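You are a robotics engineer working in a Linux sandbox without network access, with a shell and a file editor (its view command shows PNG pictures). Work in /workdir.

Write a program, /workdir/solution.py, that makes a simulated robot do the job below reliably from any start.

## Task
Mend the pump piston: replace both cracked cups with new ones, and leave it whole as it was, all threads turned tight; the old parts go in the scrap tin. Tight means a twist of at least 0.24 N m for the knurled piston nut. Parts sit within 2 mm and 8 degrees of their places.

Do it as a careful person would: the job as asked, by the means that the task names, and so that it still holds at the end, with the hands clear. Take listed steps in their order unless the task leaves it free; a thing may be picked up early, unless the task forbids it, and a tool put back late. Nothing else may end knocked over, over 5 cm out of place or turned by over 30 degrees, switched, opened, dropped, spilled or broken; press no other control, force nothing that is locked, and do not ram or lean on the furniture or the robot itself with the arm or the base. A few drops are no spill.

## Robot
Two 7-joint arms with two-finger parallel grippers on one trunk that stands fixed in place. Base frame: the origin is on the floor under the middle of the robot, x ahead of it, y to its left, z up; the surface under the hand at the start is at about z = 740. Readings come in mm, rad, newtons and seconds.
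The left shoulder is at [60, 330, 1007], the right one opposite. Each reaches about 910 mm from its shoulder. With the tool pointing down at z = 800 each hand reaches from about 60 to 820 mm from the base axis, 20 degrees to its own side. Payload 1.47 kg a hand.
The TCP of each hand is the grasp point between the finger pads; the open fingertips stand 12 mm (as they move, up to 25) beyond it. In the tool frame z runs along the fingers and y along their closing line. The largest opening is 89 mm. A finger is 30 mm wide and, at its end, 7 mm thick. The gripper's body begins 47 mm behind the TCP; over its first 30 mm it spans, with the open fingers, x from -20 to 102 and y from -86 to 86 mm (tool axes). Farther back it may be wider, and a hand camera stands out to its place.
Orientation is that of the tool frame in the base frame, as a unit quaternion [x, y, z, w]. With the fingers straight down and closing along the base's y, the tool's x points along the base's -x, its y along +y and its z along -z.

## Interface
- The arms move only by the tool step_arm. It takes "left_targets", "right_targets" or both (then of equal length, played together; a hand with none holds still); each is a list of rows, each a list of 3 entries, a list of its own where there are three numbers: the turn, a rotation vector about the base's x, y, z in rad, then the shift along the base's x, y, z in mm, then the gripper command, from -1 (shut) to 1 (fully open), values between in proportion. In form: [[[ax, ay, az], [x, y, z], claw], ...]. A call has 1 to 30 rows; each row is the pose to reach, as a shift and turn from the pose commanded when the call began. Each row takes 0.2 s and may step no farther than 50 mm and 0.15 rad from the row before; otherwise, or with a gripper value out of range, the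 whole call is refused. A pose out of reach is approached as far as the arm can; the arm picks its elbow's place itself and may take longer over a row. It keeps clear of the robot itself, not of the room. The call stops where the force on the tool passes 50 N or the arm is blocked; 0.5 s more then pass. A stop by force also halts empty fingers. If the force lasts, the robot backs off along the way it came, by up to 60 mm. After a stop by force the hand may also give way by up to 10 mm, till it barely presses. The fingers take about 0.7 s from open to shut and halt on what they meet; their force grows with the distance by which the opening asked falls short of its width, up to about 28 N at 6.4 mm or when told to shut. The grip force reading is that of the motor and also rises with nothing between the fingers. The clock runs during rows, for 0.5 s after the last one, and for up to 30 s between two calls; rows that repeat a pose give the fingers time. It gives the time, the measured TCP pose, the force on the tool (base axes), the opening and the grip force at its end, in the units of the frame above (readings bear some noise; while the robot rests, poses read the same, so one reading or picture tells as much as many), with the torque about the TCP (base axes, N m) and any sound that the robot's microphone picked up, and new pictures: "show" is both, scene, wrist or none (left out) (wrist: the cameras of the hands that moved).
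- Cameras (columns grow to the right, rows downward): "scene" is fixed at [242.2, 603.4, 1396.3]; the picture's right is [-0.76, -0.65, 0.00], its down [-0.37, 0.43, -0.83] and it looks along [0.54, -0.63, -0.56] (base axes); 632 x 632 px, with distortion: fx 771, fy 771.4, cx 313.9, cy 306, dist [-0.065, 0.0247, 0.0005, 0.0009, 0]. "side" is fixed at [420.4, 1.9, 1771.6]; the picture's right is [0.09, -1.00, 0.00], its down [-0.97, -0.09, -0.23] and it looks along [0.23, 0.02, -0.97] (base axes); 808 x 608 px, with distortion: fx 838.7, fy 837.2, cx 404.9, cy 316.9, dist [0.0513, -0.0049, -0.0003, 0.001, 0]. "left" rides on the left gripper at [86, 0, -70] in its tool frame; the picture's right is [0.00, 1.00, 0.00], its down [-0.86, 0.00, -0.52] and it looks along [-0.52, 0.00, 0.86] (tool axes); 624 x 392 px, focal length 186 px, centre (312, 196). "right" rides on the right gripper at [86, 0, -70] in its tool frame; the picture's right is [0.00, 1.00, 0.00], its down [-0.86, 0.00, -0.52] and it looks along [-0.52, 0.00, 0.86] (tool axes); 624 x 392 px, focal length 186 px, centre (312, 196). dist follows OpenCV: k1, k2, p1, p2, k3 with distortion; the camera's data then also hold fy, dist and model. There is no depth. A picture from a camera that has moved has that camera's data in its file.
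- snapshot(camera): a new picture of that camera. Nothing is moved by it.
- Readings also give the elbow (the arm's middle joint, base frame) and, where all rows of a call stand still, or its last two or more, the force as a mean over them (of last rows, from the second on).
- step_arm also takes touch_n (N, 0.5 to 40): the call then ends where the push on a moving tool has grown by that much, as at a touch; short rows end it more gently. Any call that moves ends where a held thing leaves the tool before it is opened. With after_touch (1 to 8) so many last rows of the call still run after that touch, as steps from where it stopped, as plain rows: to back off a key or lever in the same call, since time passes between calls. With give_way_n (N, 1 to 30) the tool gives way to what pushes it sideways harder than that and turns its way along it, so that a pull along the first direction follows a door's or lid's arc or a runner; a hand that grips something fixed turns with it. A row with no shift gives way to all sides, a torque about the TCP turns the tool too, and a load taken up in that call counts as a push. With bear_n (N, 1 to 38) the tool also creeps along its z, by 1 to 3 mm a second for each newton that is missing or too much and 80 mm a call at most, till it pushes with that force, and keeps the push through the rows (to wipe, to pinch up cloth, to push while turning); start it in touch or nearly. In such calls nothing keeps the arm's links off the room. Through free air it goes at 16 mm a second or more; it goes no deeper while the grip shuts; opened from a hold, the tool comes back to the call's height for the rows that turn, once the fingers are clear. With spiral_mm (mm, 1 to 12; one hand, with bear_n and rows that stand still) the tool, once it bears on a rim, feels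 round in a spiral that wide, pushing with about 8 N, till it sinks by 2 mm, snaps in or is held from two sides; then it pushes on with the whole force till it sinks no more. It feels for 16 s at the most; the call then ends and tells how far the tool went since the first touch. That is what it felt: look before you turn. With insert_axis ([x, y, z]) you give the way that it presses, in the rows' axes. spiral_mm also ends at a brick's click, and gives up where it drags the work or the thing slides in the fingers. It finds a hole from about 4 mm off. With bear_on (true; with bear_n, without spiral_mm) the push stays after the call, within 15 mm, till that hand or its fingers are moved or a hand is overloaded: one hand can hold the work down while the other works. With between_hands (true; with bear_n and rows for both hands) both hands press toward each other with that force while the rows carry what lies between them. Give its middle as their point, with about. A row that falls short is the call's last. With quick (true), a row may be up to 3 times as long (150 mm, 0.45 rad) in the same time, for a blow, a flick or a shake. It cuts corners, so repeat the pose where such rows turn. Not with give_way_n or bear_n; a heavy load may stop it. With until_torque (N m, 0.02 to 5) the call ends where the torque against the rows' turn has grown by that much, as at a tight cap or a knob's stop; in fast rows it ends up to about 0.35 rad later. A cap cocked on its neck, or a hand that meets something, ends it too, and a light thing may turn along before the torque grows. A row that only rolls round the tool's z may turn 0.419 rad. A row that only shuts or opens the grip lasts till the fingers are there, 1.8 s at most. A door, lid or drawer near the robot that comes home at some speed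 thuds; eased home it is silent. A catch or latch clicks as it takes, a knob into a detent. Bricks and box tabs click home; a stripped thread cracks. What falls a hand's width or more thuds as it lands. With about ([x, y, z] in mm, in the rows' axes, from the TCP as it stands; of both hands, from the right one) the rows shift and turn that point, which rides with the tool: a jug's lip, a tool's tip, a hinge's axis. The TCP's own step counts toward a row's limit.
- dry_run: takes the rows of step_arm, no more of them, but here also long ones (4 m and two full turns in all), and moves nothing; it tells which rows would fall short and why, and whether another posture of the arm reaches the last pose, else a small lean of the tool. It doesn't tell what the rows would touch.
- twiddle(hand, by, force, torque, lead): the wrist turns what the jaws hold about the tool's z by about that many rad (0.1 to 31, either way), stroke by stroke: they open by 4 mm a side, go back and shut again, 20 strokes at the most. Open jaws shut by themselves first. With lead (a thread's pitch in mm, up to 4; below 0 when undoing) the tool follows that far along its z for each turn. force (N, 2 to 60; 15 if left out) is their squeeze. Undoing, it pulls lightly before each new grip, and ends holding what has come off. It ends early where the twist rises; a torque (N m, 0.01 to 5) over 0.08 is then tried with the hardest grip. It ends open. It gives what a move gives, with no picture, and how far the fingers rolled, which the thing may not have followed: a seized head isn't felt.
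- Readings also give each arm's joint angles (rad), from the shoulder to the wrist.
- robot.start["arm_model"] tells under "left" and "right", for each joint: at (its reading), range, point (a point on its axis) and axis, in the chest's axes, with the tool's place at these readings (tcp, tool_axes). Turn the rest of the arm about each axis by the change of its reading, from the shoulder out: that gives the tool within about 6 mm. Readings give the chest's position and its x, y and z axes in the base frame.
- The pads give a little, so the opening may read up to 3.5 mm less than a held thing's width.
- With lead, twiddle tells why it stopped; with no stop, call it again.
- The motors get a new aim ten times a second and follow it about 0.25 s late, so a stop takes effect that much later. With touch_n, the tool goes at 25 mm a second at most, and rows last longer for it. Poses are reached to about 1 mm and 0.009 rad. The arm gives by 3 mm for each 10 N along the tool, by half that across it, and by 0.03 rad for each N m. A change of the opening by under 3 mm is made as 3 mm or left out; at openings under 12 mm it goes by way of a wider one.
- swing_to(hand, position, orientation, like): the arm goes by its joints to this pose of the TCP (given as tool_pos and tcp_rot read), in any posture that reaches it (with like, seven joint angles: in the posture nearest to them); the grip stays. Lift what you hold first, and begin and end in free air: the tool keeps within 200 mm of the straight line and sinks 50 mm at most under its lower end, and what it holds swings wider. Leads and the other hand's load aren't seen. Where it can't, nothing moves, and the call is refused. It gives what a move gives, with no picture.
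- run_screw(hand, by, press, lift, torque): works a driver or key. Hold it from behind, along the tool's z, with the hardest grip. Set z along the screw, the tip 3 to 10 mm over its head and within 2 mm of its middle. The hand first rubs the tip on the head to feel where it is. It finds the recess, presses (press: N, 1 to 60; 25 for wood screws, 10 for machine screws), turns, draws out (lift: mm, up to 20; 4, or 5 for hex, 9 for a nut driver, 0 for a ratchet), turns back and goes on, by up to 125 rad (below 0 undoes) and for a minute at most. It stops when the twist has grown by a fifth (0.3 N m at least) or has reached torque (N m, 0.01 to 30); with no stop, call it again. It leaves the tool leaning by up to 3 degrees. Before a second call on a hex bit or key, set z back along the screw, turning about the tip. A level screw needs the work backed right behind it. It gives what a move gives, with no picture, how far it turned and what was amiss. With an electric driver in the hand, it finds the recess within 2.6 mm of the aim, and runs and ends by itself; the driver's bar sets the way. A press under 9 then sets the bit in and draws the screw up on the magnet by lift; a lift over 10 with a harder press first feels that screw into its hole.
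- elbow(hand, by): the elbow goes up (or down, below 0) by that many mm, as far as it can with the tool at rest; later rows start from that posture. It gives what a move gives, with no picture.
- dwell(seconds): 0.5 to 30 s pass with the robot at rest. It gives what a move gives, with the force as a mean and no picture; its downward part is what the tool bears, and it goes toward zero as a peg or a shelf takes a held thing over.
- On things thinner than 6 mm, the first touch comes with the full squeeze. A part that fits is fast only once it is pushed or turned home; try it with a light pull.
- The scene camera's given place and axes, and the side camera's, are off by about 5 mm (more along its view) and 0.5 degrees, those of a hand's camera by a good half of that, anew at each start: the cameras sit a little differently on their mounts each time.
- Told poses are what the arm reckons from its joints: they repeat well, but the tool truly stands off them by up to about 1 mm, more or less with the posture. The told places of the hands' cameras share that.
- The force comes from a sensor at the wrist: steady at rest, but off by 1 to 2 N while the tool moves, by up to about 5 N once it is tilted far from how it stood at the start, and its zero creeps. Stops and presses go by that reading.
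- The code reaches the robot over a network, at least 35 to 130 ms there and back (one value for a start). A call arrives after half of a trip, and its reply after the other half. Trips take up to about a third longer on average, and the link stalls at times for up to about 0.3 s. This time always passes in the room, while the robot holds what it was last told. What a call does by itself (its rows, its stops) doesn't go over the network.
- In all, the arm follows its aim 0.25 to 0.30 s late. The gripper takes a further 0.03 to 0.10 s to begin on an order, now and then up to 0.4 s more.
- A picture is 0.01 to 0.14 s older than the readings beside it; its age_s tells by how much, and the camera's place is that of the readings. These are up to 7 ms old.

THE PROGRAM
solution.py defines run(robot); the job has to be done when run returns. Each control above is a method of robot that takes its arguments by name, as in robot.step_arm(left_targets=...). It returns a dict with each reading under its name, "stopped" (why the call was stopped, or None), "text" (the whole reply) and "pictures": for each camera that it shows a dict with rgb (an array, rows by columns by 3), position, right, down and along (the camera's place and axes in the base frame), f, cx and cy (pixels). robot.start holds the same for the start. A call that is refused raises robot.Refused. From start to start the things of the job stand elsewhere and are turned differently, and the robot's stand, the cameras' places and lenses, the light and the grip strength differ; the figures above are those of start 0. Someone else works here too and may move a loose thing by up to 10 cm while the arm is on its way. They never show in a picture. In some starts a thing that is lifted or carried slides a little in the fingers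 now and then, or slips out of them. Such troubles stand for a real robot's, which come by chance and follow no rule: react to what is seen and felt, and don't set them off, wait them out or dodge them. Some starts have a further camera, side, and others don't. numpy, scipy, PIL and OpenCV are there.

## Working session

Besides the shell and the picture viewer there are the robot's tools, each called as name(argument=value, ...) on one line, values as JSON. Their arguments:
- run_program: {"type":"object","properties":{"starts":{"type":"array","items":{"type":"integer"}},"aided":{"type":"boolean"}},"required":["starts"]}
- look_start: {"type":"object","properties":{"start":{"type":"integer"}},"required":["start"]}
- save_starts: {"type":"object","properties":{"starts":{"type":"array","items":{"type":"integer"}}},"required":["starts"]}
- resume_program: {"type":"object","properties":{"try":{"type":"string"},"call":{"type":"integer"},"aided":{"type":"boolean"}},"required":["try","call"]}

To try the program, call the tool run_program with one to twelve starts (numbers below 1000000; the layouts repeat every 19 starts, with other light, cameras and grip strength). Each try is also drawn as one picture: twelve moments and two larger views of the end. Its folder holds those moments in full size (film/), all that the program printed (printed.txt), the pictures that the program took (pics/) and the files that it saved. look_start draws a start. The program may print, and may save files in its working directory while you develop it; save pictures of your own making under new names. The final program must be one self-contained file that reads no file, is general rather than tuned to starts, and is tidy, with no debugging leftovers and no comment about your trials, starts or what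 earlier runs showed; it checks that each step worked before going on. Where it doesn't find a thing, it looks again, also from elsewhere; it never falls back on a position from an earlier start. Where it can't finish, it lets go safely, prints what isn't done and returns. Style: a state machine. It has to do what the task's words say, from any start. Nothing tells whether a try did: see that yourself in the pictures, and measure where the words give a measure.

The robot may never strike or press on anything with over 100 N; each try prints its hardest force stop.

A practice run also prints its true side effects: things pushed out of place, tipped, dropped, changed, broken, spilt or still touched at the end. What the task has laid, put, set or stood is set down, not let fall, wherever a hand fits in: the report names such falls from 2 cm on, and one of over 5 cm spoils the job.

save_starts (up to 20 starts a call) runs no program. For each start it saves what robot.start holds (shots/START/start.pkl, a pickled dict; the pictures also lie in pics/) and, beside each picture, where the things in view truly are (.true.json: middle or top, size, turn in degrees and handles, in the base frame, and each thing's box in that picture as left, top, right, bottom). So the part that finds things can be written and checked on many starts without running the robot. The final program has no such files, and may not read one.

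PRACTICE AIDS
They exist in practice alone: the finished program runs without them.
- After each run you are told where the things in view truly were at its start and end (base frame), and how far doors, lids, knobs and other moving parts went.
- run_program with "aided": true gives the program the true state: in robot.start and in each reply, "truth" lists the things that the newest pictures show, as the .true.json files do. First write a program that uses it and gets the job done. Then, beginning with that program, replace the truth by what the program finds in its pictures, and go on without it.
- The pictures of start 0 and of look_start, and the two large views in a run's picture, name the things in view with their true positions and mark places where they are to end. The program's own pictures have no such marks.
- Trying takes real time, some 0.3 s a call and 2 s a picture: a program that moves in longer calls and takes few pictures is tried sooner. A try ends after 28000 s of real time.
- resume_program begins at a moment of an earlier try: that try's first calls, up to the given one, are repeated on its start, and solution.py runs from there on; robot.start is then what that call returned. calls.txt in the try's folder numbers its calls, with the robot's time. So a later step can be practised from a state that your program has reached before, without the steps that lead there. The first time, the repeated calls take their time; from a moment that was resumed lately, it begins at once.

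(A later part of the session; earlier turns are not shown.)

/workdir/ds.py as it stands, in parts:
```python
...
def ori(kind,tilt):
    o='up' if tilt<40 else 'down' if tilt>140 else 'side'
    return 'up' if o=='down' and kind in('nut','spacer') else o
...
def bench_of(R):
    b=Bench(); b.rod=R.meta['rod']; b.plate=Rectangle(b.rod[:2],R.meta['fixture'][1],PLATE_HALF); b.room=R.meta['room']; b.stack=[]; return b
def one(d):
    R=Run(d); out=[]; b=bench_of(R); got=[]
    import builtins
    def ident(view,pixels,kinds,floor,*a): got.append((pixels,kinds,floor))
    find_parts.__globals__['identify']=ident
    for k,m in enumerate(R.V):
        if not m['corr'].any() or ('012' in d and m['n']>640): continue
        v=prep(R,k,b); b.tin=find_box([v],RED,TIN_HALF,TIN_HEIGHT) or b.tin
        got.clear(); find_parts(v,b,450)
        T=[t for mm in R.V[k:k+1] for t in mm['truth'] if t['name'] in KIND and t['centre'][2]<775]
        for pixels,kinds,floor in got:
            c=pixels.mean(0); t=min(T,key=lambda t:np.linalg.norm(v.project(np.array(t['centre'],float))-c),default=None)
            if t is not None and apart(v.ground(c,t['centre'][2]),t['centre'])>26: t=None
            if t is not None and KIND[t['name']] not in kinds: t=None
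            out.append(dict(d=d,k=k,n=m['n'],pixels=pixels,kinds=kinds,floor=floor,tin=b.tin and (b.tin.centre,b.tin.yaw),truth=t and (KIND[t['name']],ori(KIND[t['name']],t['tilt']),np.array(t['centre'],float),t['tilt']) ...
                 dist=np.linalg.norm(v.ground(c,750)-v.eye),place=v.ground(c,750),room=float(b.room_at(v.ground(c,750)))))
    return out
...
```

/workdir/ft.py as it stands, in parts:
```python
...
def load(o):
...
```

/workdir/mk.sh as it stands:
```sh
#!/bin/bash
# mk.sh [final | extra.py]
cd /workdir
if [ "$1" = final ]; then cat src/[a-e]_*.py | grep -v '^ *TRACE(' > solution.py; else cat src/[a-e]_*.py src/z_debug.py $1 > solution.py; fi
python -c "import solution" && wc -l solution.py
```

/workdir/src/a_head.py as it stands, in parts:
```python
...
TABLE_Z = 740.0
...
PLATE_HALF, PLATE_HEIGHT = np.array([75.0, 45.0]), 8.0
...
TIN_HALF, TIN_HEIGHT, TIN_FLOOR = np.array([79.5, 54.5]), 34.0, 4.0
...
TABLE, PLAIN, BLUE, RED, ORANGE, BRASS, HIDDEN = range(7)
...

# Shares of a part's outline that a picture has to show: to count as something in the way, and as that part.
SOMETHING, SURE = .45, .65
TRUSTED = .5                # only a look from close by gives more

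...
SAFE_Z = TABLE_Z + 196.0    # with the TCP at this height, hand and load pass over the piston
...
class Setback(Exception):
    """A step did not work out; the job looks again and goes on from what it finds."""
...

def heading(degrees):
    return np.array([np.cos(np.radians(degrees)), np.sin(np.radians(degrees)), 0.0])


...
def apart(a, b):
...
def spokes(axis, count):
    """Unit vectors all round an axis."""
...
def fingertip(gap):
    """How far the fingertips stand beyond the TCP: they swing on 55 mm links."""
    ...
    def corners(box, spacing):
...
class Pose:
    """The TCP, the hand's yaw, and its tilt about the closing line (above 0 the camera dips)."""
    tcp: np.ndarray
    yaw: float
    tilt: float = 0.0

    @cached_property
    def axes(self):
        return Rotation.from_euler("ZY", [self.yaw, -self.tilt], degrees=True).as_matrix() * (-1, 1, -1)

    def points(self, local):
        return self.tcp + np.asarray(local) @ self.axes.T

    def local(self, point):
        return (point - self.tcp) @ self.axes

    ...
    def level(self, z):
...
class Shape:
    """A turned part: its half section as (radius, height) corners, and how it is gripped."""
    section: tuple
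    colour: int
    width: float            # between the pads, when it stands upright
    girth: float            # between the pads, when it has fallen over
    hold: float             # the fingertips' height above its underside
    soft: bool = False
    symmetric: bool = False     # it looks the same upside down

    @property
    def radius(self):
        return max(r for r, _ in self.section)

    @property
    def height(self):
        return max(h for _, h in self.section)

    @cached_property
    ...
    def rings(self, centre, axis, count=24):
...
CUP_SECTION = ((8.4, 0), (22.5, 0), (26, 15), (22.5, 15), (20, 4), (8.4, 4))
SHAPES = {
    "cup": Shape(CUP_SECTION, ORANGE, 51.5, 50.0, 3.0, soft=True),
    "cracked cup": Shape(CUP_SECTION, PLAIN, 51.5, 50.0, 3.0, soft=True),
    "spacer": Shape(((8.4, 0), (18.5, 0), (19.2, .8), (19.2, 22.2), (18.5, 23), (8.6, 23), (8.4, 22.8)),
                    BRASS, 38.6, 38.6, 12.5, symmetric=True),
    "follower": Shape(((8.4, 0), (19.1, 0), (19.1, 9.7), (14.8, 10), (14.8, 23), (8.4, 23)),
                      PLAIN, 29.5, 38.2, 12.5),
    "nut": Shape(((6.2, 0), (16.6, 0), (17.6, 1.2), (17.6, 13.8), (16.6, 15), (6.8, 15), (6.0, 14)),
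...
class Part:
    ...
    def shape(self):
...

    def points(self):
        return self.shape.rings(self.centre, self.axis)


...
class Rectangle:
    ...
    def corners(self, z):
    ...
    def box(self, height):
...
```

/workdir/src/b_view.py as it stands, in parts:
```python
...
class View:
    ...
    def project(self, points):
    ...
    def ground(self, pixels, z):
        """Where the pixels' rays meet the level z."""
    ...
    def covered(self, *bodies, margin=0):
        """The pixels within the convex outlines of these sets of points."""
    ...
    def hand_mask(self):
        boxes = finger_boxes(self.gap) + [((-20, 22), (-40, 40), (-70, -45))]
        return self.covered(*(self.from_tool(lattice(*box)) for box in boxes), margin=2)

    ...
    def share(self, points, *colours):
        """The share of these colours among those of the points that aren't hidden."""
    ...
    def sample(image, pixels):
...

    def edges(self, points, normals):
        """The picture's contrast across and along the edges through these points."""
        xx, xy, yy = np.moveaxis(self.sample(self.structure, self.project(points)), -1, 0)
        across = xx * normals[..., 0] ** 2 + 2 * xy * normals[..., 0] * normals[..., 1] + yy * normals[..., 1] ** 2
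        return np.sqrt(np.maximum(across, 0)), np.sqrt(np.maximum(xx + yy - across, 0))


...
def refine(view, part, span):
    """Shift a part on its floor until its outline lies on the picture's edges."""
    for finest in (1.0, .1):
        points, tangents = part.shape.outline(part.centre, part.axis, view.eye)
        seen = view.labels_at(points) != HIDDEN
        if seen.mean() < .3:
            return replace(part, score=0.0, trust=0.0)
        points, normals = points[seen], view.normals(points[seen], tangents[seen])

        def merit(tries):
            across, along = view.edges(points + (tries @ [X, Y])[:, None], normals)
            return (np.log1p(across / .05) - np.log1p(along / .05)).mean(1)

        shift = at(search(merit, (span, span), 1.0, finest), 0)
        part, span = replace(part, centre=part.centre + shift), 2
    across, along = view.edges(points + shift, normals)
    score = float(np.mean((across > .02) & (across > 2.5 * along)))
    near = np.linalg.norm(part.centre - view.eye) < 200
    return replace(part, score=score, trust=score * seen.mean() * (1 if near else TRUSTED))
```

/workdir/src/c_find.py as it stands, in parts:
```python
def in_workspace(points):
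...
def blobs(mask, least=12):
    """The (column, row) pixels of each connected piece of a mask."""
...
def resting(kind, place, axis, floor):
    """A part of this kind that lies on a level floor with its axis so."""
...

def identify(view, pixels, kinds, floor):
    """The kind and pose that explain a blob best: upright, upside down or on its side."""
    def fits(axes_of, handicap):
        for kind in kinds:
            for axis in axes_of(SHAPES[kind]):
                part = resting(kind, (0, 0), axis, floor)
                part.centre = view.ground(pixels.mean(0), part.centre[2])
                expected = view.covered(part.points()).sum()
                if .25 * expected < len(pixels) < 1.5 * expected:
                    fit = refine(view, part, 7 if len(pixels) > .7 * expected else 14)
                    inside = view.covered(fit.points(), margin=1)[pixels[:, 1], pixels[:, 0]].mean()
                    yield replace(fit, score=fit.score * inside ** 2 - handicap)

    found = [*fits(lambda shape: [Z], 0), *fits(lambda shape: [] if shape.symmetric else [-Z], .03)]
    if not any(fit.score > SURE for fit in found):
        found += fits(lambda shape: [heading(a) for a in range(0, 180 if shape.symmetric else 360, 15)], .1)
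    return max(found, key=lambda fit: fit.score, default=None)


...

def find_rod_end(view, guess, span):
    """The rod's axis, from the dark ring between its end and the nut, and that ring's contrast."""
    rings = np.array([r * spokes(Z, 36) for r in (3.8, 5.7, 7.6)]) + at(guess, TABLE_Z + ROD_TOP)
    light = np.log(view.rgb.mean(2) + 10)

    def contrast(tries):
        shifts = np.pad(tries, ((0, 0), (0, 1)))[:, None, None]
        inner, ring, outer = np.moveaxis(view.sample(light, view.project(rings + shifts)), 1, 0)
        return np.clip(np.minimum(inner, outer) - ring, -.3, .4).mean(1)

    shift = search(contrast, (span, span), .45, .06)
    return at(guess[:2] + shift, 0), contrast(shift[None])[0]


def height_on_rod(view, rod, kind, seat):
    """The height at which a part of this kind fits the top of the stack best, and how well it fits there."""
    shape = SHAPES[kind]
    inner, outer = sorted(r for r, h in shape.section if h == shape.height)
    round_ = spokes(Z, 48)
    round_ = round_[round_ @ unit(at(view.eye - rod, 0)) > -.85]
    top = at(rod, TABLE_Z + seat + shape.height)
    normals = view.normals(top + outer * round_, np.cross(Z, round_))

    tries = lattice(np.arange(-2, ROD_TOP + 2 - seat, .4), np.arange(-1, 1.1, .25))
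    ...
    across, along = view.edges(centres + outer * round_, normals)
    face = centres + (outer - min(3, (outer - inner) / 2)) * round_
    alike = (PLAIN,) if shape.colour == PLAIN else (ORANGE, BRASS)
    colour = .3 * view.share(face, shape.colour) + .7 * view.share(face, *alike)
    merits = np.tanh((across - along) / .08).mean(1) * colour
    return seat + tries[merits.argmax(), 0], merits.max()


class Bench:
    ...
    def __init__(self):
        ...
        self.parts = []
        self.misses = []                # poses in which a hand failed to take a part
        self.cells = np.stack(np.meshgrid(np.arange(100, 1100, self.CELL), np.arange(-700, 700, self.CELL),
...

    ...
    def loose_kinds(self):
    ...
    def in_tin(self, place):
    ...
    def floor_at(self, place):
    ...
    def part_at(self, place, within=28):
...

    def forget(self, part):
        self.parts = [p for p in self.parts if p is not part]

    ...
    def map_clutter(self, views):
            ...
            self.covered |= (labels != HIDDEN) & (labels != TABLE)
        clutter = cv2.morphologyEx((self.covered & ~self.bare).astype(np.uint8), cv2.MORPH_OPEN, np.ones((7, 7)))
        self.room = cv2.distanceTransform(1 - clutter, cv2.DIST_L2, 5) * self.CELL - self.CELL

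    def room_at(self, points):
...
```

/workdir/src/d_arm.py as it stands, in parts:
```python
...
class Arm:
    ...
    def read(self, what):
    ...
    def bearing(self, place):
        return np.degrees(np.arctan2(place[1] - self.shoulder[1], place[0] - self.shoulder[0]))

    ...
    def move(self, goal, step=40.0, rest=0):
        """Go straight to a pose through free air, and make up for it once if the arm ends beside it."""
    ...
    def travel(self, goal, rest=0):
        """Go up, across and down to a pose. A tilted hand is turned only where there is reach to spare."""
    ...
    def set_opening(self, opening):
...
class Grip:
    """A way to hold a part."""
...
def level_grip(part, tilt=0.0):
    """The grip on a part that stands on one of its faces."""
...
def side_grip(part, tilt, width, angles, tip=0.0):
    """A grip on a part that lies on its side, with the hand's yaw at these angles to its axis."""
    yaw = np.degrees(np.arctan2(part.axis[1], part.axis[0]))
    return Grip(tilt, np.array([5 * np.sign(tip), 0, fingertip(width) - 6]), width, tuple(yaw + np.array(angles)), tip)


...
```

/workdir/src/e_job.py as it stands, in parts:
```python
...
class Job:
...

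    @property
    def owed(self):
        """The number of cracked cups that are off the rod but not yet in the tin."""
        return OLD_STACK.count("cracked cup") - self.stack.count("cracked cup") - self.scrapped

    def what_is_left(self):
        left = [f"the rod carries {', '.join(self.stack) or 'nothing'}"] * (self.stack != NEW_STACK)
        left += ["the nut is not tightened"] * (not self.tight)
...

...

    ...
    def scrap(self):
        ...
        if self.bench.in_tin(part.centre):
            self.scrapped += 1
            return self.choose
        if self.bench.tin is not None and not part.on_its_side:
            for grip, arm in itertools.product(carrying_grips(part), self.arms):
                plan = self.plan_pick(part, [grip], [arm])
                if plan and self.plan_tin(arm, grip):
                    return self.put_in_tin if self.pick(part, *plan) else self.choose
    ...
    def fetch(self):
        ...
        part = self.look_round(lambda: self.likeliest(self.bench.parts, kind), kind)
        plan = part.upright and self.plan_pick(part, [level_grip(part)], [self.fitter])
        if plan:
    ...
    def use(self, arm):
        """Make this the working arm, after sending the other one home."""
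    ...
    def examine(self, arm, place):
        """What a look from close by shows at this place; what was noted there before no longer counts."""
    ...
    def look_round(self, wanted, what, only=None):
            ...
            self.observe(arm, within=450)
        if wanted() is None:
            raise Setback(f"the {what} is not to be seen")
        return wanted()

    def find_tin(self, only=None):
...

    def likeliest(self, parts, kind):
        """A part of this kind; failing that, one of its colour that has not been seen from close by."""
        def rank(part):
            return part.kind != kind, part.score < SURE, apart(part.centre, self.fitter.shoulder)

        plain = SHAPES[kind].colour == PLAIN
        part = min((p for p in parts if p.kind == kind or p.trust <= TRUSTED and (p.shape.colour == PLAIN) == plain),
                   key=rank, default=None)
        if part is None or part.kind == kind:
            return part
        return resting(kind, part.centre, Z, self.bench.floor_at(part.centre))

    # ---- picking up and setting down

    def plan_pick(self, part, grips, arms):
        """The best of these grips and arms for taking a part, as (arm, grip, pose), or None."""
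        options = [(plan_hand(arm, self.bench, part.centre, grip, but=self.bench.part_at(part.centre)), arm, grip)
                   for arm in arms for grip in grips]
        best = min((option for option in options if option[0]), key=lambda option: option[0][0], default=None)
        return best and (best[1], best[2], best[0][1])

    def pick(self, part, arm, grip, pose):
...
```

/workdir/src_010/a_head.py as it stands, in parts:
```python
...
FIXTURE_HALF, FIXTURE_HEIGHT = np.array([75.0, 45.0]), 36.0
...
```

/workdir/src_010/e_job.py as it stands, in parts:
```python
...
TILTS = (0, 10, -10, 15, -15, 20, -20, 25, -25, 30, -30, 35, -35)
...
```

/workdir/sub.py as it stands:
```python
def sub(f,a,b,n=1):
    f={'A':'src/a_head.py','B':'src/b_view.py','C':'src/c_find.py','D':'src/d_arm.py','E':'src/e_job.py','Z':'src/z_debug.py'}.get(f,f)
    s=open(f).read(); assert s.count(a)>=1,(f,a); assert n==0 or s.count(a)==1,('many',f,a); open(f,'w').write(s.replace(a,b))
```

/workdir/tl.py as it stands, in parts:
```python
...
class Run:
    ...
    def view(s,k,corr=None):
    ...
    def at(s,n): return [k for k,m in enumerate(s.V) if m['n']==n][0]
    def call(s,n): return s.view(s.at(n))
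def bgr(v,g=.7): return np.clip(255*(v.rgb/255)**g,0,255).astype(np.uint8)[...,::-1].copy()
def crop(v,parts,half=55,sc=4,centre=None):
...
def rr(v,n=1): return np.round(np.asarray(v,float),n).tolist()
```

```bash
cd /workdir && cat > ed1.py <<'EOF'
from sub import sub
sub('A','''# Shares of a part's outline that a picture has to show: to count as something in the way, and as that part.
SOMETHING, SURE = .45, .65
''','''# How well a part's outline has to fit a picture: to count as something in the way, and as that part.
SOMETHING, SURE = .36, .58
''')
sub('A','''    symmetric: bool = False     # it looks the same upside down
''','''    symmetric: bool = False     # it looks the same upside down
    leans: tuple = (0,)         # the slopes of its axis at which it rests on its side
''')
sub('A','''    "cup": Shape(CUP_SECTION, ORANGE, 51.5, 50.0, 3.0, soft=True),
    "cracked cup": Shape(CUP_SECTION, PLAIN, 51.5, 50.0, 3.0, soft=True),
''','''    "cup": Shape(CUP_SECTION, ORANGE, 51.5, 50.0, 3.0, soft=True, leans=(13,)),
    "cracked cup": Shape(CUP_SECTION, PLAIN, 51.5, 50.0, 3.0, soft=True, leans=(13,)),
''')
sub('A','''                      PLAIN, 29.5, 38.2, 12.5),''','''                      PLAIN, 29.5, 38.2, 12.5, leans=(0, -18)),''')
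sub('A','''def heading(degrees):
    return np.array([np.cos(np.radians(degrees)), np.sin(np.radians(degrees)), 0.0])
''','''def heading(degrees, slope=0.0):
    yaw, pitch = np.radians([degrees, slope])
    return np.array([np.cos(yaw) * np.cos(pitch), np.sin(yaw) * np.cos(pitch), np.sin(pitch)])


def yaw_of(direction):
    return np.degrees(np.arctan2(direction[1], direction[0]))
''')
sub('A','''    def points(self):
        return self.shape.rings(self.centre, self.axis)
''','''    @property
    def certain(self):
        return self.score > SURE or self.trust > TRUSTED

    def points(self):
        return self.shape.rings(self.centre, self.axis)
''')
sub('B','''[((-20, 22), (-40, 40), (-70, -45))]''','''[((-20, 22), (-40, 40), (-70, -45)), ((-12, 12), (-76, 76), (-75, -50))]''')
sub('B','''    def edges(self, points, normals):
        """The picture's contrast across and along the edges through these points."""
        xx, xy, yy = np.moveaxis(self.sample(self.structure, self.project(points)), -1, 0)
''','''    def edges(self, points, normals, aside=0.0):
        """The picture's contrast across and along the edges through these points, or some pixels aside."""
        xx, xy, yy = np.moveaxis(self.sample(self.structure, self.project(points) + aside * normals), -1, 0)
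''')
sub('B','''        if seen.mean() < .3:
''','''        if seen.mean() < (.5 if part.on_its_side else .3):
''')
sub('B','''    score = float(np.mean((across > .02) & (across > 2.5 * along)))
''','''    beside = np.max([view.edges(points + shift, normals, aside)[0] for aside in (-2.5, -1.7, 1.7, 2.5)], 0)
    sharpness = np.minimum(across / (beside + 1e-6), 1) ** 2
    score = float(np.mean(np.maximum(np.tanh((across - 1.5 * along) / .02), 0) * sharpness))
''')
s=open('src/c_find.py').read()
a=s.index('def identify('); b=s.index('def find_rod_end')
s=s[:a]+'''def explain(view, pixels, kind, axis, floor):
    """A part of this kind with its axis so, fitted to a blob."""
    part = resting(kind, (0, 0), axis, floor)
    part.centre = view.ground(pixels.mean(0), part.centre[2])
    size = len(pixels) / max(view.covered(part.points()).sum(), 1)
    if not .2 < size < 1.5:
        return part
    fit = refine(view, part, 7 if size > .7 else 14)
    inside = view.covered(fit.points(), margin=1)[pixels[:, 1], pixels[:, 0]].mean()
    labels = view.labels[view.covered(fit.points()) & (view.labels != HIDDEN)]
    filled = np.isin(labels, fit.shape.colours).sum() / max(len(labels), 1)
    weight = inside ** 3 * min(1, 2 * filled)
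    return replace(fit, score=fit.score * weight - .03 * (not fit.upright), trust=fit.trust * weight)


def identify(view, pixels, kinds, floor):
    """The kind and pose that explain a blob best: upright, upside down or on its side."""
    def ranked(guesses):
        return sorted((explain(view, pixels, kind, axis, floor) for kind, axis in guesses), key=lambda fit: -fit.score)

    found = ranked([(kind, Z) for kind in kinds] + [(kind, -Z) for kind in kinds if not SHAPES[kind].symmetric])
    if found and found[0].score < SURE + .1:
        lying = ranked((kind, heading(yaw, lean)) for kind in kinds for lean in SHAPES[kind].leans
                       for yaw in range(0, 180 if SHAPES[kind].symmetric else 360, 15))[:3]
        found += lying + ranked((fit.kind, Rotation.from_euler("z", turn, degrees=True).apply(fit.axis))
                                for fit in lying for turn in (-5, 5))
    return max(found, key=lambda fit: fit.score, default=None)


def find_parts(view, bench, within):
    """The loose parts within this distance of the camera."""
    parts, tin, labels = [], bench.tin, view.labels.copy()
    if tin is not None:
        opening = replace(tin, half=tin.half - 5).corners(TABLE_Z + TIN_HEIGHT)
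        labels[view.covered(tin.box(TIN_HEIGHT), margin=2) & ~view.covered(opening)] = RED
    warm = np.isin(labels, (ORANGE, BRASS))
    plain = (labels == PLAIN) & (cv2.dilate(warm.astype(np.uint8), np.ones((3, 3), np.uint8)) == 0)
    for mask in (warm, plain):
        kinds = [kind for kind in bench.loose_kinds() if (SHAPES[kind].colour == PLAIN) == (mask is plain)]
        for pixels in blobs(mask, 40):
            place = view.ground(pixels.mean(0), TABLE_Z + 10)
            if in_workspace(place) and apart(place, view.eye) < within and bench.room_at(place) > 0 \\
                    and view.share(at(place, TABLE_Z) + 42 * spokes(Z, 24), TABLE, RED, BLUE) > .3:
                part = identify(view, pixels, kinds, bench.floor_at(place))
                if part is not None and part.score > (SURE if bench.was_dismissed(place) else SOMETHING):
                    parts.append(part)
    parts.sort(key=lambda p: -p.score)
    return [p for i, p in enumerate(parts) if all(apart(p.centre, q.centre) > 25 for q in parts[:i])]


'''+s[b:]
open('src/c_find.py','w').write(s)
sub('A','''    @cached_property
    def solid(self):''','''    @property
    def colours(self):
        """Its colour and those that it may be taken for."""
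        return (PLAIN,) if self.colour == PLAIN else (ORANGE, BRASS)

    @cached_property
    def solid(self):''')
sub('C','''    alike = (PLAIN,) if shape.colour == PLAIN else (ORANGE, BRASS)
    colour = .3 * view.share(face, shape.colour) + .7 * view.share(face, *alike)
''','''    colour = .3 * view.share(face, shape.colour) + .7 * view.share(face, *shape.colours)
''')
sub('C','''        self.misses = []  ''','''        self.dismissed = []             # places where a closer look showed no part after all
        self.misses = []  ''')
sub('C','''    def forget(self, part):''','''    def was_dismissed(self, place):
        return any(apart(place, other) < 28 for other in self.dismissed)

    def doubt_all(self):
        self.dismissed = []
        self.parts = [p if self.in_tin(p.centre) else replace(p, score=0.0, trust=0.0) for p in self.parts]

    def forget(self, part):''')
sub('D','''        return np.degrees(np.arctan2(place[1] - self.shoulder[1], place[0] - self.shoulder[0]))''','''        return yaw_of(at(place, 0) - self.shoulder)''')
sub('D','''    yaw = np.degrees(np.arctan2(part.axis[1], part.axis[0]))
    return Grip(tilt, np.array([5 * np.sign(tip), 0, fingertip(width) - 6]), width, tuple(yaw + np.array(angles)), tip)
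''','''    local = np.array([5 * np.sign(tip), 0, fingertip(width) - 6])
    return Grip(tilt, local, width, tuple(yaw_of(part.axis) + angle for angle in angles), tip)
''')
sub('E','''        if wanted() is None:
            raise Setback(f"the {what} is not to be seen")
''','''        if wanted() is None:
            self.bench.doubt_all()
            raise Setback(f"the {what} is not to be seen")
''')
s=open('src/e_job.py').read()
a=s.index('    def likeliest('); b=s.index('    # ---- picking up')
s=s[:a]+'''    def likeliest(self, parts, kind):
        """A part of this kind; failing that, one of its colour that has not been seen from close by."""
        return min((p for p in parts if p.kind == kind or p.trust <= TRUSTED and p.shape.colour in SHAPES[kind].colours),
                   key=lambda p: (p.kind != kind, not p.certain, apart(p.centre, self.fitter.shoulder)), default=None)

    def look_closely(self, part):
        """Settle what a doubtful thing is, from just above it."""
        self.bench.dismissed = [place for place in self.bench.dismissed if apart(place, part.centre) > 40]
        above = replace(part, centre=part.centre + 45 * Z)
        plan = self.plan_pick(above, [level_grip(part, tilt) for tilt in TILTS], self.arms)
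        if plan is not None:
            arm, grip, pose = plan
            self.use(arm).travel(pose.level(SAFE_Z))
            arm.set_opening(grip.width + 16)
            arm.move(pose, rest=2)
            self.bench.misses.append(pose)
        if plan is None or self.examine(arm, part.centre) is None:
            self.bench.forget(self.bench.part_at(part.centre))
            self.bench.dismissed.append(part.centre)

'''+s[b:]
open('src/e_job.py','w').write(s)
sub('E','''            self.scrapped += 1
            return self.choose
        if self.bench.tin is not None and not part.on_its_side:''','''            self.scrapped += 1
            return self.choose
        if part.kind != "cracked cup" or not part.certain:
            self.look_closely(part)
            return self.choose
        if self.bench.tin is not None and not part.on_its_side:''')
sub('E','''        plan = part.upright and''','''        if part.kind != kind or not part.certain:
            self.look_closely(part)
            return self.choose
        plan = part.upright and''')
EOF
python ed1.py && ./mk.sh x_flip.py; cat tl.py; cat ev.py; ls runs | tail -30
```

```text
1544 solution.py
"""offline: load a run's views with the current sources"""
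import sys,pickle,json,glob,os,time
exec(''.join(open(f'/workdir/src/{n}.py').read() for n in ('a_head','b_view','c_find','d_arm')))
from PIL import Image
from vis0 import sheet
PAL=np.array([(60,120,60),(170,170,170),(255,80,0),(0,0,255),(0,150,255),(0,255,255),(40,0,40)],np.uint8)
class Run:
    def __init__(s,d):
        d=glob.glob(f'/workdir/runs/{d}*')[0] if not os.path.isdir(d) else d
        s.d=d; s.meta=pickle.load(open(d+'/views.pkl','rb')); s.V=s.meta['views']
        s.files=sorted([f for f in glob.glob(d+'/pics/*.png') if not os.path.basename(f).startswith('000') and ('left' in f or 'right' in f)],key=lambda f:int(os.path.basename(f).split('_')[0]))
    def view(s,k,corr=None):
        f=s.files[k]; p=json.load(open(f[:-4]+'.json')); p['rgb']=np.array(Image.open(f).convert('RGB'))
        m=s.V[k]; return View(p,m['corr'] if corr is None else corr,m['gap'])
    def at(s,n): return [k for k,m in enumerate(s.V) if m['n']==n][0]
    def call(s,n): return s.view(s.at(n))
def bgr(v,g=.7): return np.clip(255*(v.rgb/255)**g,0,255).astype(np.uint8)[...,::-1].copy()
def crop(v,parts,half=55,sc=4,centre=None):
    u=np.round(v.project(parts[0].centre if centre is None else centre)).astype(int)
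    u=np.clip(u,-100,[720,490])
    im=cv2.copyMakeBorder(bgr(v),200,200,200,200,0)[u[1]-half+200:u[1]+half+200,u[0]-half+200:u[0]+half+200]
    im=cv2.resize(im,None,fx=sc,fy=sc,interpolation=cv2.INTER_CUBIC)
    for p in parts:
        for q in (v.project(p.shape.outline(p.centre,p.axis,v.eye)[0])-u+half+0.5)*sc-0.5: cv2.circle(im,tuple(np.round(q).astype(int)),1,(255,255,0),-1)
    return im
def rr(v,n=1): return np.round(np.asarray(v,float),n).tolist()
"""ev.py run-prefixes: finder against truth"""
from tl import *
from multiprocessing import Pool
from collections import Counter,defaultdict
cv2.setNumThreads(1)
KIND={'new cup':'cup','cracked cup':'cracked cup','piston spacer':'spacer','piston follower':'follower','knurled piston nut':'nut'}
def ori(kind,tilt): 
    o='up' if tilt<30 else 'down' if tilt>150 else 'side'
    return 'up' if o=='down' and kind in('nut','spacer') else o
def one(d):
    R=Run(d); out=[]; b=Bench(); b.rod=R.meta['rod']; b.fixture=Rectangle(*R.meta['fixture'],FIXTURE_HALF)
    for k,m in enumerate(R.V):
        if not m['corr'].any(): continue
        v=R.view(k); v.hide(*b.piston_bodies())
        if m['held'] is not None: v.hide(v.from_tool(Part(*m['held']).points()))
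        b.tin=find_box([v],RED,TIN_HALF,TIN_HEIGHT) or b.tin
        T=[t for t in m['truth'] if t['name'] in KIND and t['centre'][2]<790 and (m['held'] is None or np.linalg.norm(np.array(t['centre'])-v.tcp)>45)]
        F=find_parts(v,b,list(SHAPES),None,450) if hasattr(b,'floor_at') else find_parts(v,b.tin,list(SHAPES),None,450)
        used=set()
        for t in T:
            kind=KIND[t['name']]; c=np.array(t['centre'],float)
            vis=np.mean(v.labels_at(Part(kind,c,Z).points())!=HIDDEN); dist=np.linalg.norm(c-v.eye)
            f=[p for p in F if apart(p.centre,c)<28]
            if f: p=f[0]; used.add(id(p)); out.append((d,m['n'],(kind,ori(kind,t['tilt'])),(p.kind,ori(p.kind,np.degrees(np.arccos(p.axis[2])))),p.score,apart(p.centre,c),vis,dist,c))
            elif apart(c,v.eye)<440: out.append((d,m['n'],(kind,ori(kind,t['tilt'])),None,0,0,vis,dist,c))
        out+=[(d,m['n'],None,(p.kind,round(p.axis[2])),p.score,0,1,np.linalg.norm(p.centre-v.eye),p.centre) for p in F if id(p) not in used and not any('centre' in t and apart(t['centre'],p.centre)<28 for t in m['truth'] if t['name'] in KIND)]
    return out
if __name__=='__main__':
    D=sorted(sum([glob.glob(f'runs/{a}*') for a in sys.argv[1:]],[]))
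    O=sum(Pool(os.cpu_count()).map(one,D),[]); pickle.dump(O,open('ev.pkl','wb'))
    G=defaultdict(list)
    for o in O: G[(str(o[2]),str(o[3]),'full' if o[6]>.9 else 'part')].append(o)
    for k,g in sorted(G.items()):
        if k[2]=='part' and (k[1]=='None' or k[0]==k[1]): continue
        s=np.array([o[4:8] for o in g]); print(*k,len(g),'score',rr(np.percentile(s[:,0],(5,50,100)),2),'err',rr(np.percentile(s[:,1],(50,95))),'dist',rr(np.percentile(s[:,3],(0,50)),0),'' if k[0]==k[1] else [(o[0][5:],o[1]) for o in sorted(g,key=lambda o:-o[4])[:2]])
002_start2
003_start2
004_start2
005_start2
006_start2
007_start0
007_start1
007_start12
007_start14
007_start18
007_start2
007_start5
007_start8
008_start1
009_start1
010_start0
010_start14
010_start15
010_start16
010_start18
010_start2
010_start3
010_start4
010_start5
010_start6
010_start7
010_start9
011_start2
012_start2
```

```bash
cd /workdir && cat > ed2.py <<'EOF'
from sub import sub
sub('E','''        self.bench.dismissed = [place for place in self.bench.dismissed if apart(place, part.centre) > 40]
''','')
EOF
python ed2.py; ls shots | head -30; python - <<'EOF'
import json,glob
from collections import Counter
for s in range(19):
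    f=glob.glob(f'/workdir/shots/{s}/pics/*scene*.true.json')
    T=json.load(open(f[0]))
    T=T if isinstance(T,list) else T.get('things',T)
    print(s,[(t['name'],[round(x) for x in t.get('centre',t.get('top',[0,0,0]))]) for t in T if not any(k in t['name'] for k in ('cracked','spacer','follower','nut'))])
EOF
```

```text
0
1
10
11
12
13
14
15
16
17
18
2
3
4
5
6
7
8
9
0 [('new cup', [670, 232, 747]), ('new cup', [770, 41, 747]), ('scrap', [730, -190, 744])]
1 [('new cup', [704, 320, 747]), ('new cup', [753, 186, 747]), ('scrap', [730, -240, 744])]
2 [('new cup', [477, 23, 747]), ('new cup', [599, 219, 747]), ('scrap', [680, -240, 744])]
3 [('new cup', [738, -37, 747]), ('new cup', [603, 187, 747]), ('scrap', [730, -190, 744])]
4 [('new cup', [532, -3, 747]), ('new cup', [750, 133, 747]), ('scrap', [730, -240, 744])]
5 [('new cup', [713, -174, 747]), ('new cup', [509, 58, 747]), ('scrap', [680, -340, 744])]
6 [('new cup', [579, 146, 747]), ('new cup', [708, 118, 747]), ('scrap', [730, -240, 744])]
7 [('new cup', [658, 126, 747]), ('new cup', [716, 256, 747]), ('scrap', [730, -240, 744])]
8 [('new cup', [598, 103, 747]), ('new cup', [688, 84, 747]), ('scrap', [730, -290, 744])]
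9 [('new cup', [525, 101, 747]), ('new cup', [683, 229, 747]), ('scrap', [680, -240, 744])]
10 [('new cup', [732, 198, 747]), ('new cup', [505, 28, 747]), ('scrap', [730, -290, 744])]
11 [('new cup', [480, -23, 747]), ('new cup', [502, 68, 747]), ('scrap', [680, -290, 744])]
12 [('new cup', [525, 136, 747]), ('new cup', [634, 161, 747]), ('scrap', [680, -240, 744]), ('scrap tin', [680, -240, 755])]
13 [('new cup', [620, 132, 747]), ('new cup', [523, 46, 747]), ('scrap', [680, -340, 744])]
14 [('new cup', [692, 59, 747]), ('new cup', [446, 231, 747]), ('scrap', [680, -140, 744]), ('scrap tin', [680, -140, 755])]
15 [('new cup', [418, 50, 747]), ('new cup', [755, -124, 747]), ('scrap', [680, -340, 744])]
16 [('new cup', [545, -29, 747]), ('new cup', [715, 218, 747]), ('scrap', [748, 32, 744])]
17 [('new cup', [473, 61, 747]), ('new cup', [445, 144, 747]), ('scrap', [680, -240, 744]), ('scrap tin', [680, -240, 755])]
18 [('new cup', [705, -2, 747]), ('new cup', [678, 268, 747]), ('scrap', [680, -140, 744])]
```

View /workdir/start0/pics/000_side.png

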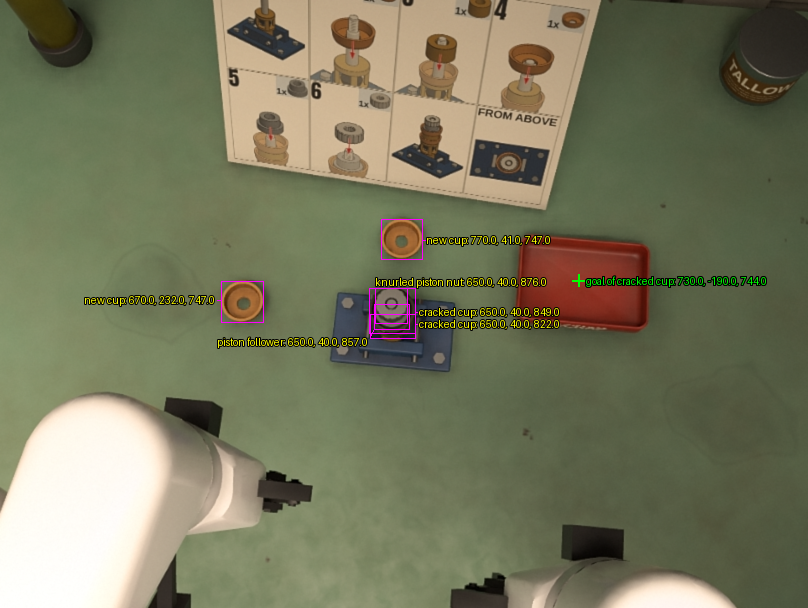

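```bash
cd /workdir && cat > ed3.py <<'EOF'
from sub import sub
sub('C','''        clutter = cv2.morphologyEx((self.covered & ~self.bare).astype(np.uint8), cv2.MORPH_OPEN, np.ones((7, 7)))
        self.room = cv2.distanceTransform(1 - clutter, cv2.DIST_L2, 5) * self.CELL - self.CELL
''','''        unknown = cv2.morphologyEx((self.covered & ~self.bare).astype(np.uint8), cv2.MORPH_OPEN, np.ones((7, 7)))
        free = np.ones_like(unknown)
        for piece in blobs(unknown, 150):       # anything smaller may be a part that is yet to be recognised
            free[piece[:, 1], piece[:, 0]] = 0
        self.room = cv2.distanceTransform(free, cv2.DIST_L2, 5) * self.CELL - self.CELL
''')
sub('E','''    def look_closely(self, part):
        """Settle what a doubtful thing is, from just above it."""
        above = replace(part, centre=part.centre + 45 * Z)
        plan = self.plan_pick(above, [level_grip(part, tilt) for tilt in TILTS], self.arms)
        if plan is not None:
            arm, grip, pose = plan
            self.use(arm).travel(pose.level(SAFE_Z))
            arm.set_opening(grip.width + 16)
            arm.move(pose, rest=2)
            self.bench.misses.append(pose)
        if plan is None or self.examine(arm, part.centre) is None:
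            self.bench.forget(self.bench.part_at(part.centre))
            self.bench.dismissed.append(part.centre)
''','''    def look_closely(self, part, kind):
        """Settle from just above it whether a doubtful thing is a part of this kind."""
        above = replace(part, centre=part.centre + 45 * Z)
        plan, seen = self.plan_pick(above, [level_grip(part, tilt) for tilt in TILTS], self.arms), None
        if plan is not None:
            arm, grip, pose = plan
            self.use(arm).travel(pose.level(SAFE_Z))
            arm.set_opening(grip.width + 16)
            arm.move(pose, rest=2)
            seen = self.examine(arm, part.centre)
            if seen is None or seen.kind != kind:
                self.bench.misses.append(pose)
        if seen is None:
            self.bench.forget(part)
            self.bench.dismissed.append(part.centre)
''')
sub('E','''            self.look_closely(part)
            return self.choose
        if self.bench.tin''','''            self.look_closely(part, "cracked cup")
            return self.choose
        if self.bench.tin''')
sub('E','''            self.look_closely(part)
''','''            self.look_closely(part, kind)
''')
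sub('ev.py','''b.fixture=Rectangle(*R.meta['fixture'],FIXTURE_HALF)''','''b.plate=Rectangle(b.rod[:2],R.meta['fixture'][1],PLATE_HALF); b.room=R.meta['room']; b.stack=[]''')
sub('ev.py','''F=find_parts(v,b,list(SHAPES),None,450) if hasattr(b,'floor_at') else find_parts(v,b.tin,list(SHAPES),None,450)''','''F=find_parts(v,b,450)''')
sub('ev.py','''if not m['corr'].any(): continue''','''if not m['corr'].any() or ('012' in d and m['n']>640): continue''')
sub('ev.py','''o='up' if tilt<30 else 'down' if tilt>150''','''o='up' if tilt<40 else 'down' if tilt>140''')
EOF
python ed3.py; ./mk.sh x_flip.py; time python ev.py 009 010 012
```

```text
1548 solution.py
('cracked cup', 'up') ('cracked cup', 'side') part 8 score [0.57, 0.68, 0.69] err [15.6, 17.0] dist [440.0, 441.0] [('009_start1', 367), ('009_start1', 412)]
('cracked cup', 'up') ('cracked cup', 'up') full 498 score [0.6, 0.69, 0.86] err [1.3, 4.7] dist [125.0, 371.0] 
('cracked cup', 'up') ('follower', 'side') part 1 score [0.66, 0.66, 0.66] err [10.3, 10.3] dist [462.0, 462.0] [('010_start7', 239)]
('cracked cup', 'up') ('follower', 'up') part 1 score [0.5, 0.5, 0.5] err [4.6, 4.6] dist [316.0, 316.0] [('010_start5', 162)]
('cracked cup', 'up') ('nut', 'side') part 1 score [0.7, 0.7, 0.7] err [10.7, 10.7] dist [441.0, 441.0] [('009_start1', 403)]
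('cracked cup', 'up') ('nut', 'up') part 3 score [0.44, 0.49, 0.62] err [10.3, 15.2] dist [332.0, 387.0] [('010_start7', 259), ('010_start15', 214)]
('cracked cup', 'up') None full 47 score [0.0, 0.0, 0.0] err [0.0, 0.0] dist [150.0, 396.0] [('009_start1', 170), ('009_start1', 197)]
('cup', 'up') ('cup', 'down') full 1 score [0.67, 0.67, 0.67] err [1.1, 1.1] dist [307.0, 307.0] [('012_start2', 263)]
('cup', 'up') ('cup', 'down') part 2 score [0.66, 0.66, 0.67] err [4.6, 5.0] dist [273.0, 301.0] [('012_start2', 267), ('012_start2', 392)]
('cup', 'up') ('cup', 'side') part 2 score [0.39, 0.43, 0.47] err [21.0, 22.6] dist [228.0, 244.0] [('010_start18', 30), ('010_start2', 116)]
('cup', 'up') ('cup', 'up') full 644 score [0.63, 0.74, 0.89] err [1.5, 4.1] dist [133.0, 319.0] 
('cup', 'up') ('spacer', 'side') part 8 score [0.39, 0.63, 0.68] err [11.1, 23.2] dist [292.0, 389.0] [('010_start16', 171), ('010_start16', 180)]
('cup', 'up') ('spacer', 'up') part 3 score [0.41, 0.81, 0.83] err [8.8, 22.1] dist [323.0, 327.0] [('010_start0', 22), ('010_start3', 26)]
('follower', 'down') ('follower', 'down') full 14 score [0.7, 0.83, 0.87] err [0.8, 1.5] dist [137.0, 276.0] 
('follower', 'down') ('follower', 'side') full 1 score [0.39, 0.39, 0.39] err [5.4, 5.4] dist [180.0, 180.0] [('012_start2', 419)]
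('follower', 'side') ('follower', 'side') full 52 score [0.39, 0.65, 0.84] err [1.0, 4.5] dist [134.0, 276.0] 
('follower', 'up') ('follower', 'up') full 219 score [0.69, 0.81, 0.94] err [1.2, 5.1] dist [124.0, 275.0] 
('follower', 'up') ('nut', 'up') part 3 score [0.46, 0.58, 0.74] err [3.3, 8.8] dist [217.0, 227.0] [('012_start2', 121), ('010_start6', 291)]
('nut', 'side') ('nut', 'side') full 37 score [0.41, 0.53, 0.61] err [0.9, 1.9] dist [144.0, 296.0] 
('nut', 'side') None full 1 score [0.0, 0.0, 0.0] err [0.0, 0.0] dist [204.0, 204.0] [('012_start2', 314)]
('nut', 'up') ('nut', 'up') full 380 score [0.7, 0.81, 0.92] err [1.3, 4.6] dist [130.0, 272.0] 
('nut', 'up') None full 1 score [0.0, 0.0, 0.0] err [0.0, 0.0] dist [262.0, 262.0] [('010_start0', 122)]
('spacer', 'side') ('spacer', 'side') full 20 score [0.59, 0.65, 0.86] err [3.2, 4.1] dist [153.0, 264.0] 
('spacer', 'up') ('spacer', 'side') part 1 score [0.36, 0.36, 0.36] err [13.3, 13.3] dist [220.0, 220.0] [('010_start9', 201)]
('spacer', 'up') ('spacer', 'up') full 96 score [0.67, 0.79, 0.88] err [1.3, 3.1] dist [121.0, 294.0] 
None ('cracked cup', 0) full 6 score [0.51, 0.85, 0.92] err [0.0, 0.0] dist [464.0, 470.0] [('010_start5', 167), ('010_start5', 115)]
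None ('cracked cup', 1) full 18 score [0.43, 0.65, 0.7] err [0.0, 0.0] dist [403.0, 436.0] [('009_start1', 349), ('009_start1', 340)]
None ('cup', 0) full 3 score [0.41, 0.43, 0.45] err [0.0, 0.0] dist [257.0, 399.0] [('010_start15', 176), ('010_start3', 11)]
None ('follower', -1) full 1 score [0.44, 0.44, 0.44] err [0.0, 0.0] dist [439.0, 439.0] [('012_start2', 197)]
None ('follower', 0) full 3 score [0.47, 0.58, 0.6] err [0.0, 0.0] dist [446.0, 452.0] [('010_start7', 218), ('010_start7', 205)]
None ('nut', 1) full 18 score [0.37, 0.73, 0.84] err [0.0, 0.0] dist [147.0, 350.0] [('009_start1', 328), ('009_start1', 337)]
None ('spacer', 1) full 1 score [0.42, 0.42, 0.42] err [0.0, 0.0] dist [420.0, 420.0] [('010_start18', 107)]
real	9m11.628s
user	13m11.488s
sys	0m6.205s
```

```bash
cd /workdir && cat > gh.py <<'EOF'
from tl import *
O=pickle.load(open('ev.pkl','rb'))
G=[o for o in O if o[2] is None and o[4]>.5]
for o in G: print(o[0][5:],o[1],o[3],round(o[4],2),round(o[7]),rr(o[8],0))
seen=set(); ims=[]
for o in sorted(G,key=lambda o:-o[4]):
    key=(o[0],o[3],tuple(np.round(o[8][:2]/40)))
    if key in seen: continue
    seen.add(key); R=Run(o[0]); v=R.call(o[1])
    im=crop(v,[],half=40,sc=3,centre=o[8]); cv2.putText(im,f'{o[0][5:]} {o[1]} {o[3][0][:4]}',(2,14),0,.45,(0,255,255),1); ims.append(im)
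ims=ims[:12]
while len(ims)%4: ims.append(ims[0]*0)
cv2.imwrite('gh.png',np.vstack([np.hstack(ims[i:i+4]) for i in range(0,len(ims),4)]))
EOF
python gh.py | head -50
```

```text
009_start1 316 ('nut', 1) 0.75 450 [568.0, -13.0, 748.0]
009_start1 319 ('nut', 1) 0.81 349 [568.0, -12.0, 748.0]
009_start1 319 ('cracked cup', 1) 0.65 426 [731.0, -206.0, 752.0]
009_start1 319 ('cracked cup', 1) 0.61 446 [733.0, -281.0, 752.0]
009_start1 322 ('nut', 1) 0.75 256 [567.0, -11.0, 748.0]
009_start1 322 ('cracked cup', 1) 0.69 404 [732.0, -207.0, 752.0]
009_start1 322 ('cracked cup', 1) 0.65 445 [733.0, -282.0, 752.0]
009_start1 325 ('nut', 1) 0.6 450 [568.0, -14.0, 748.0]
009_start1 328 ('nut', 1) 0.84 349 [567.0, -11.0, 748.0]
009_start1 328 ('cracked cup', 1) 0.68 427 [732.0, -206.0, 752.0]
009_start1 328 ('cracked cup', 1) 0.59 446 [733.0, -281.0, 752.0]
009_start1 331 ('nut', 1) 0.73 256 [567.0, -11.0, 748.0]
009_start1 331 ('cracked cup', 1) 0.67 403 [732.0, -207.0, 752.0]
009_start1 331 ('cracked cup', 1) 0.64 444 [733.0, -282.0, 752.0]
009_start1 337 ('nut', 1) 0.82 349 [567.0, -11.0, 748.0]
009_start1 337 ('cracked cup', 1) 0.65 427 [732.0, -206.0, 752.0]
009_start1 337 ('cracked cup', 1) 0.63 447 [733.0, -281.0, 752.0]
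009_start1 340 ('nut', 1) 0.75 256 [567.0, -11.0, 748.0]
009_start1 340 ('cracked cup', 1) 0.7 404 [732.0, -207.0, 752.0]
009_start1 340 ('cracked cup', 1) 0.61 446 [734.0, -282.0, 752.0]
009_start1 346 ('nut', 1) 0.81 350 [568.0, -11.0, 748.0]
009_start1 346 ('cracked cup', 1) 0.66 428 [733.0, -206.0, 752.0]
009_start1 346 ('cracked cup', 1) 0.62 447 [733.0, -281.0, 752.0]
009_start1 349 ('nut', 1) 0.78 256 [566.0, -12.0, 748.0]
009_start1 349 ('cracked cup', 1) 0.7 403 [732.0, -207.0, 752.0]
009_start1 349 ('cracked cup', 1) 0.62 445 [733.0, -283.0, 752.0]
009_start1 351 ('nut', 1) 0.72 147 [566.0, -11.0, 748.0]
010_start5 115 ('cracked cup', 0) 0.89 471 [896.0, 72.0, 764.0]
010_start5 167 ('cracked cup', 0) 0.92 471 [896.0, 71.0, 764.0]
010_start5 202 ('cracked cup', 0) 0.83 468 [893.0, 70.0, 764.0]
010_start5 296 ('cracked cup', 0) 0.87 471 [896.0, 71.0, 764.0]
010_start5 337 ('cracked cup', 0) 0.83 468 [892.0, 70.0, 764.0]
010_start6 143 ('nut', 1) 0.58 439 [829.0, -227.0, 748.0]
010_start6 183 ('nut', 1) 0.58 438 [829.0, -226.0, 748.0]
010_start6 228 ('nut', 1) 0.52 439 [829.0, -227.0, 748.0]
010_start7 205 ('follower', 0) 0.58 452 [891.0, -116.0, 758.0]
010_start7 218 ('follower', 0) 0.6 479 [896.0, -109.0, 759.0]
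010_start7 307 ('nut', 1) 0.55 469 [800.0, -244.0, 748.0]
```

View /workdir/gh.png

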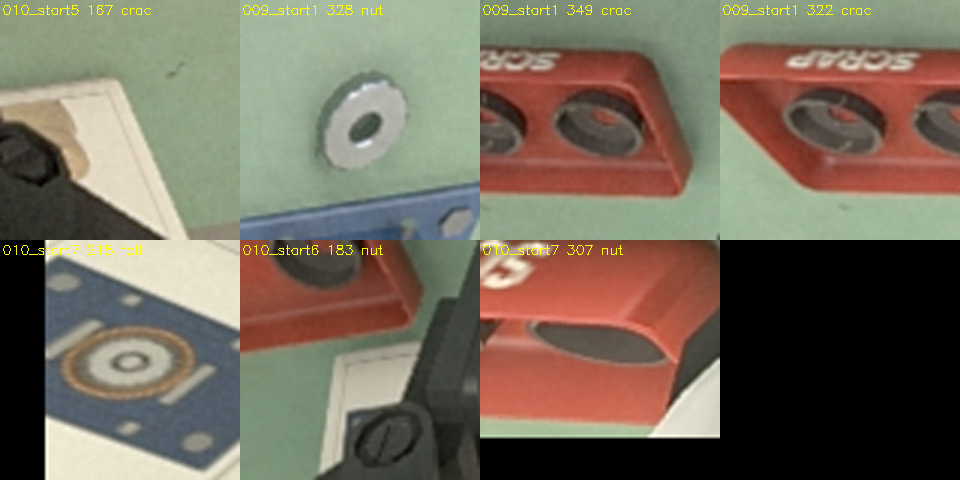

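```bash
cd /workdir && python - <<'EOF'
from tl import *
ims=[]
for d,n in (('010_start5',167),('010_start6',183),('010_start5',115),('012_start2',314)):
    R=Run(d); v=R.call(n); im=bgr(v,.5)
    c,_=cv2.findContours(v.hand_mask.astype(np.uint8),cv2.RETR_LIST,cv2.CHAIN_APPROX_NONE); cv2.drawContours(im,c,-1,(0,0,255),1)
    cv2.putText(im,f'{v.gap}',(2,14),0,.5,(0,255,255),1); ims.append(im)
cv2.imwrite('m.png',np.vstack([np.hstack(ims[:2]),np.hstack(ims[2:])]))
EOF
```

```text
(no output)
```

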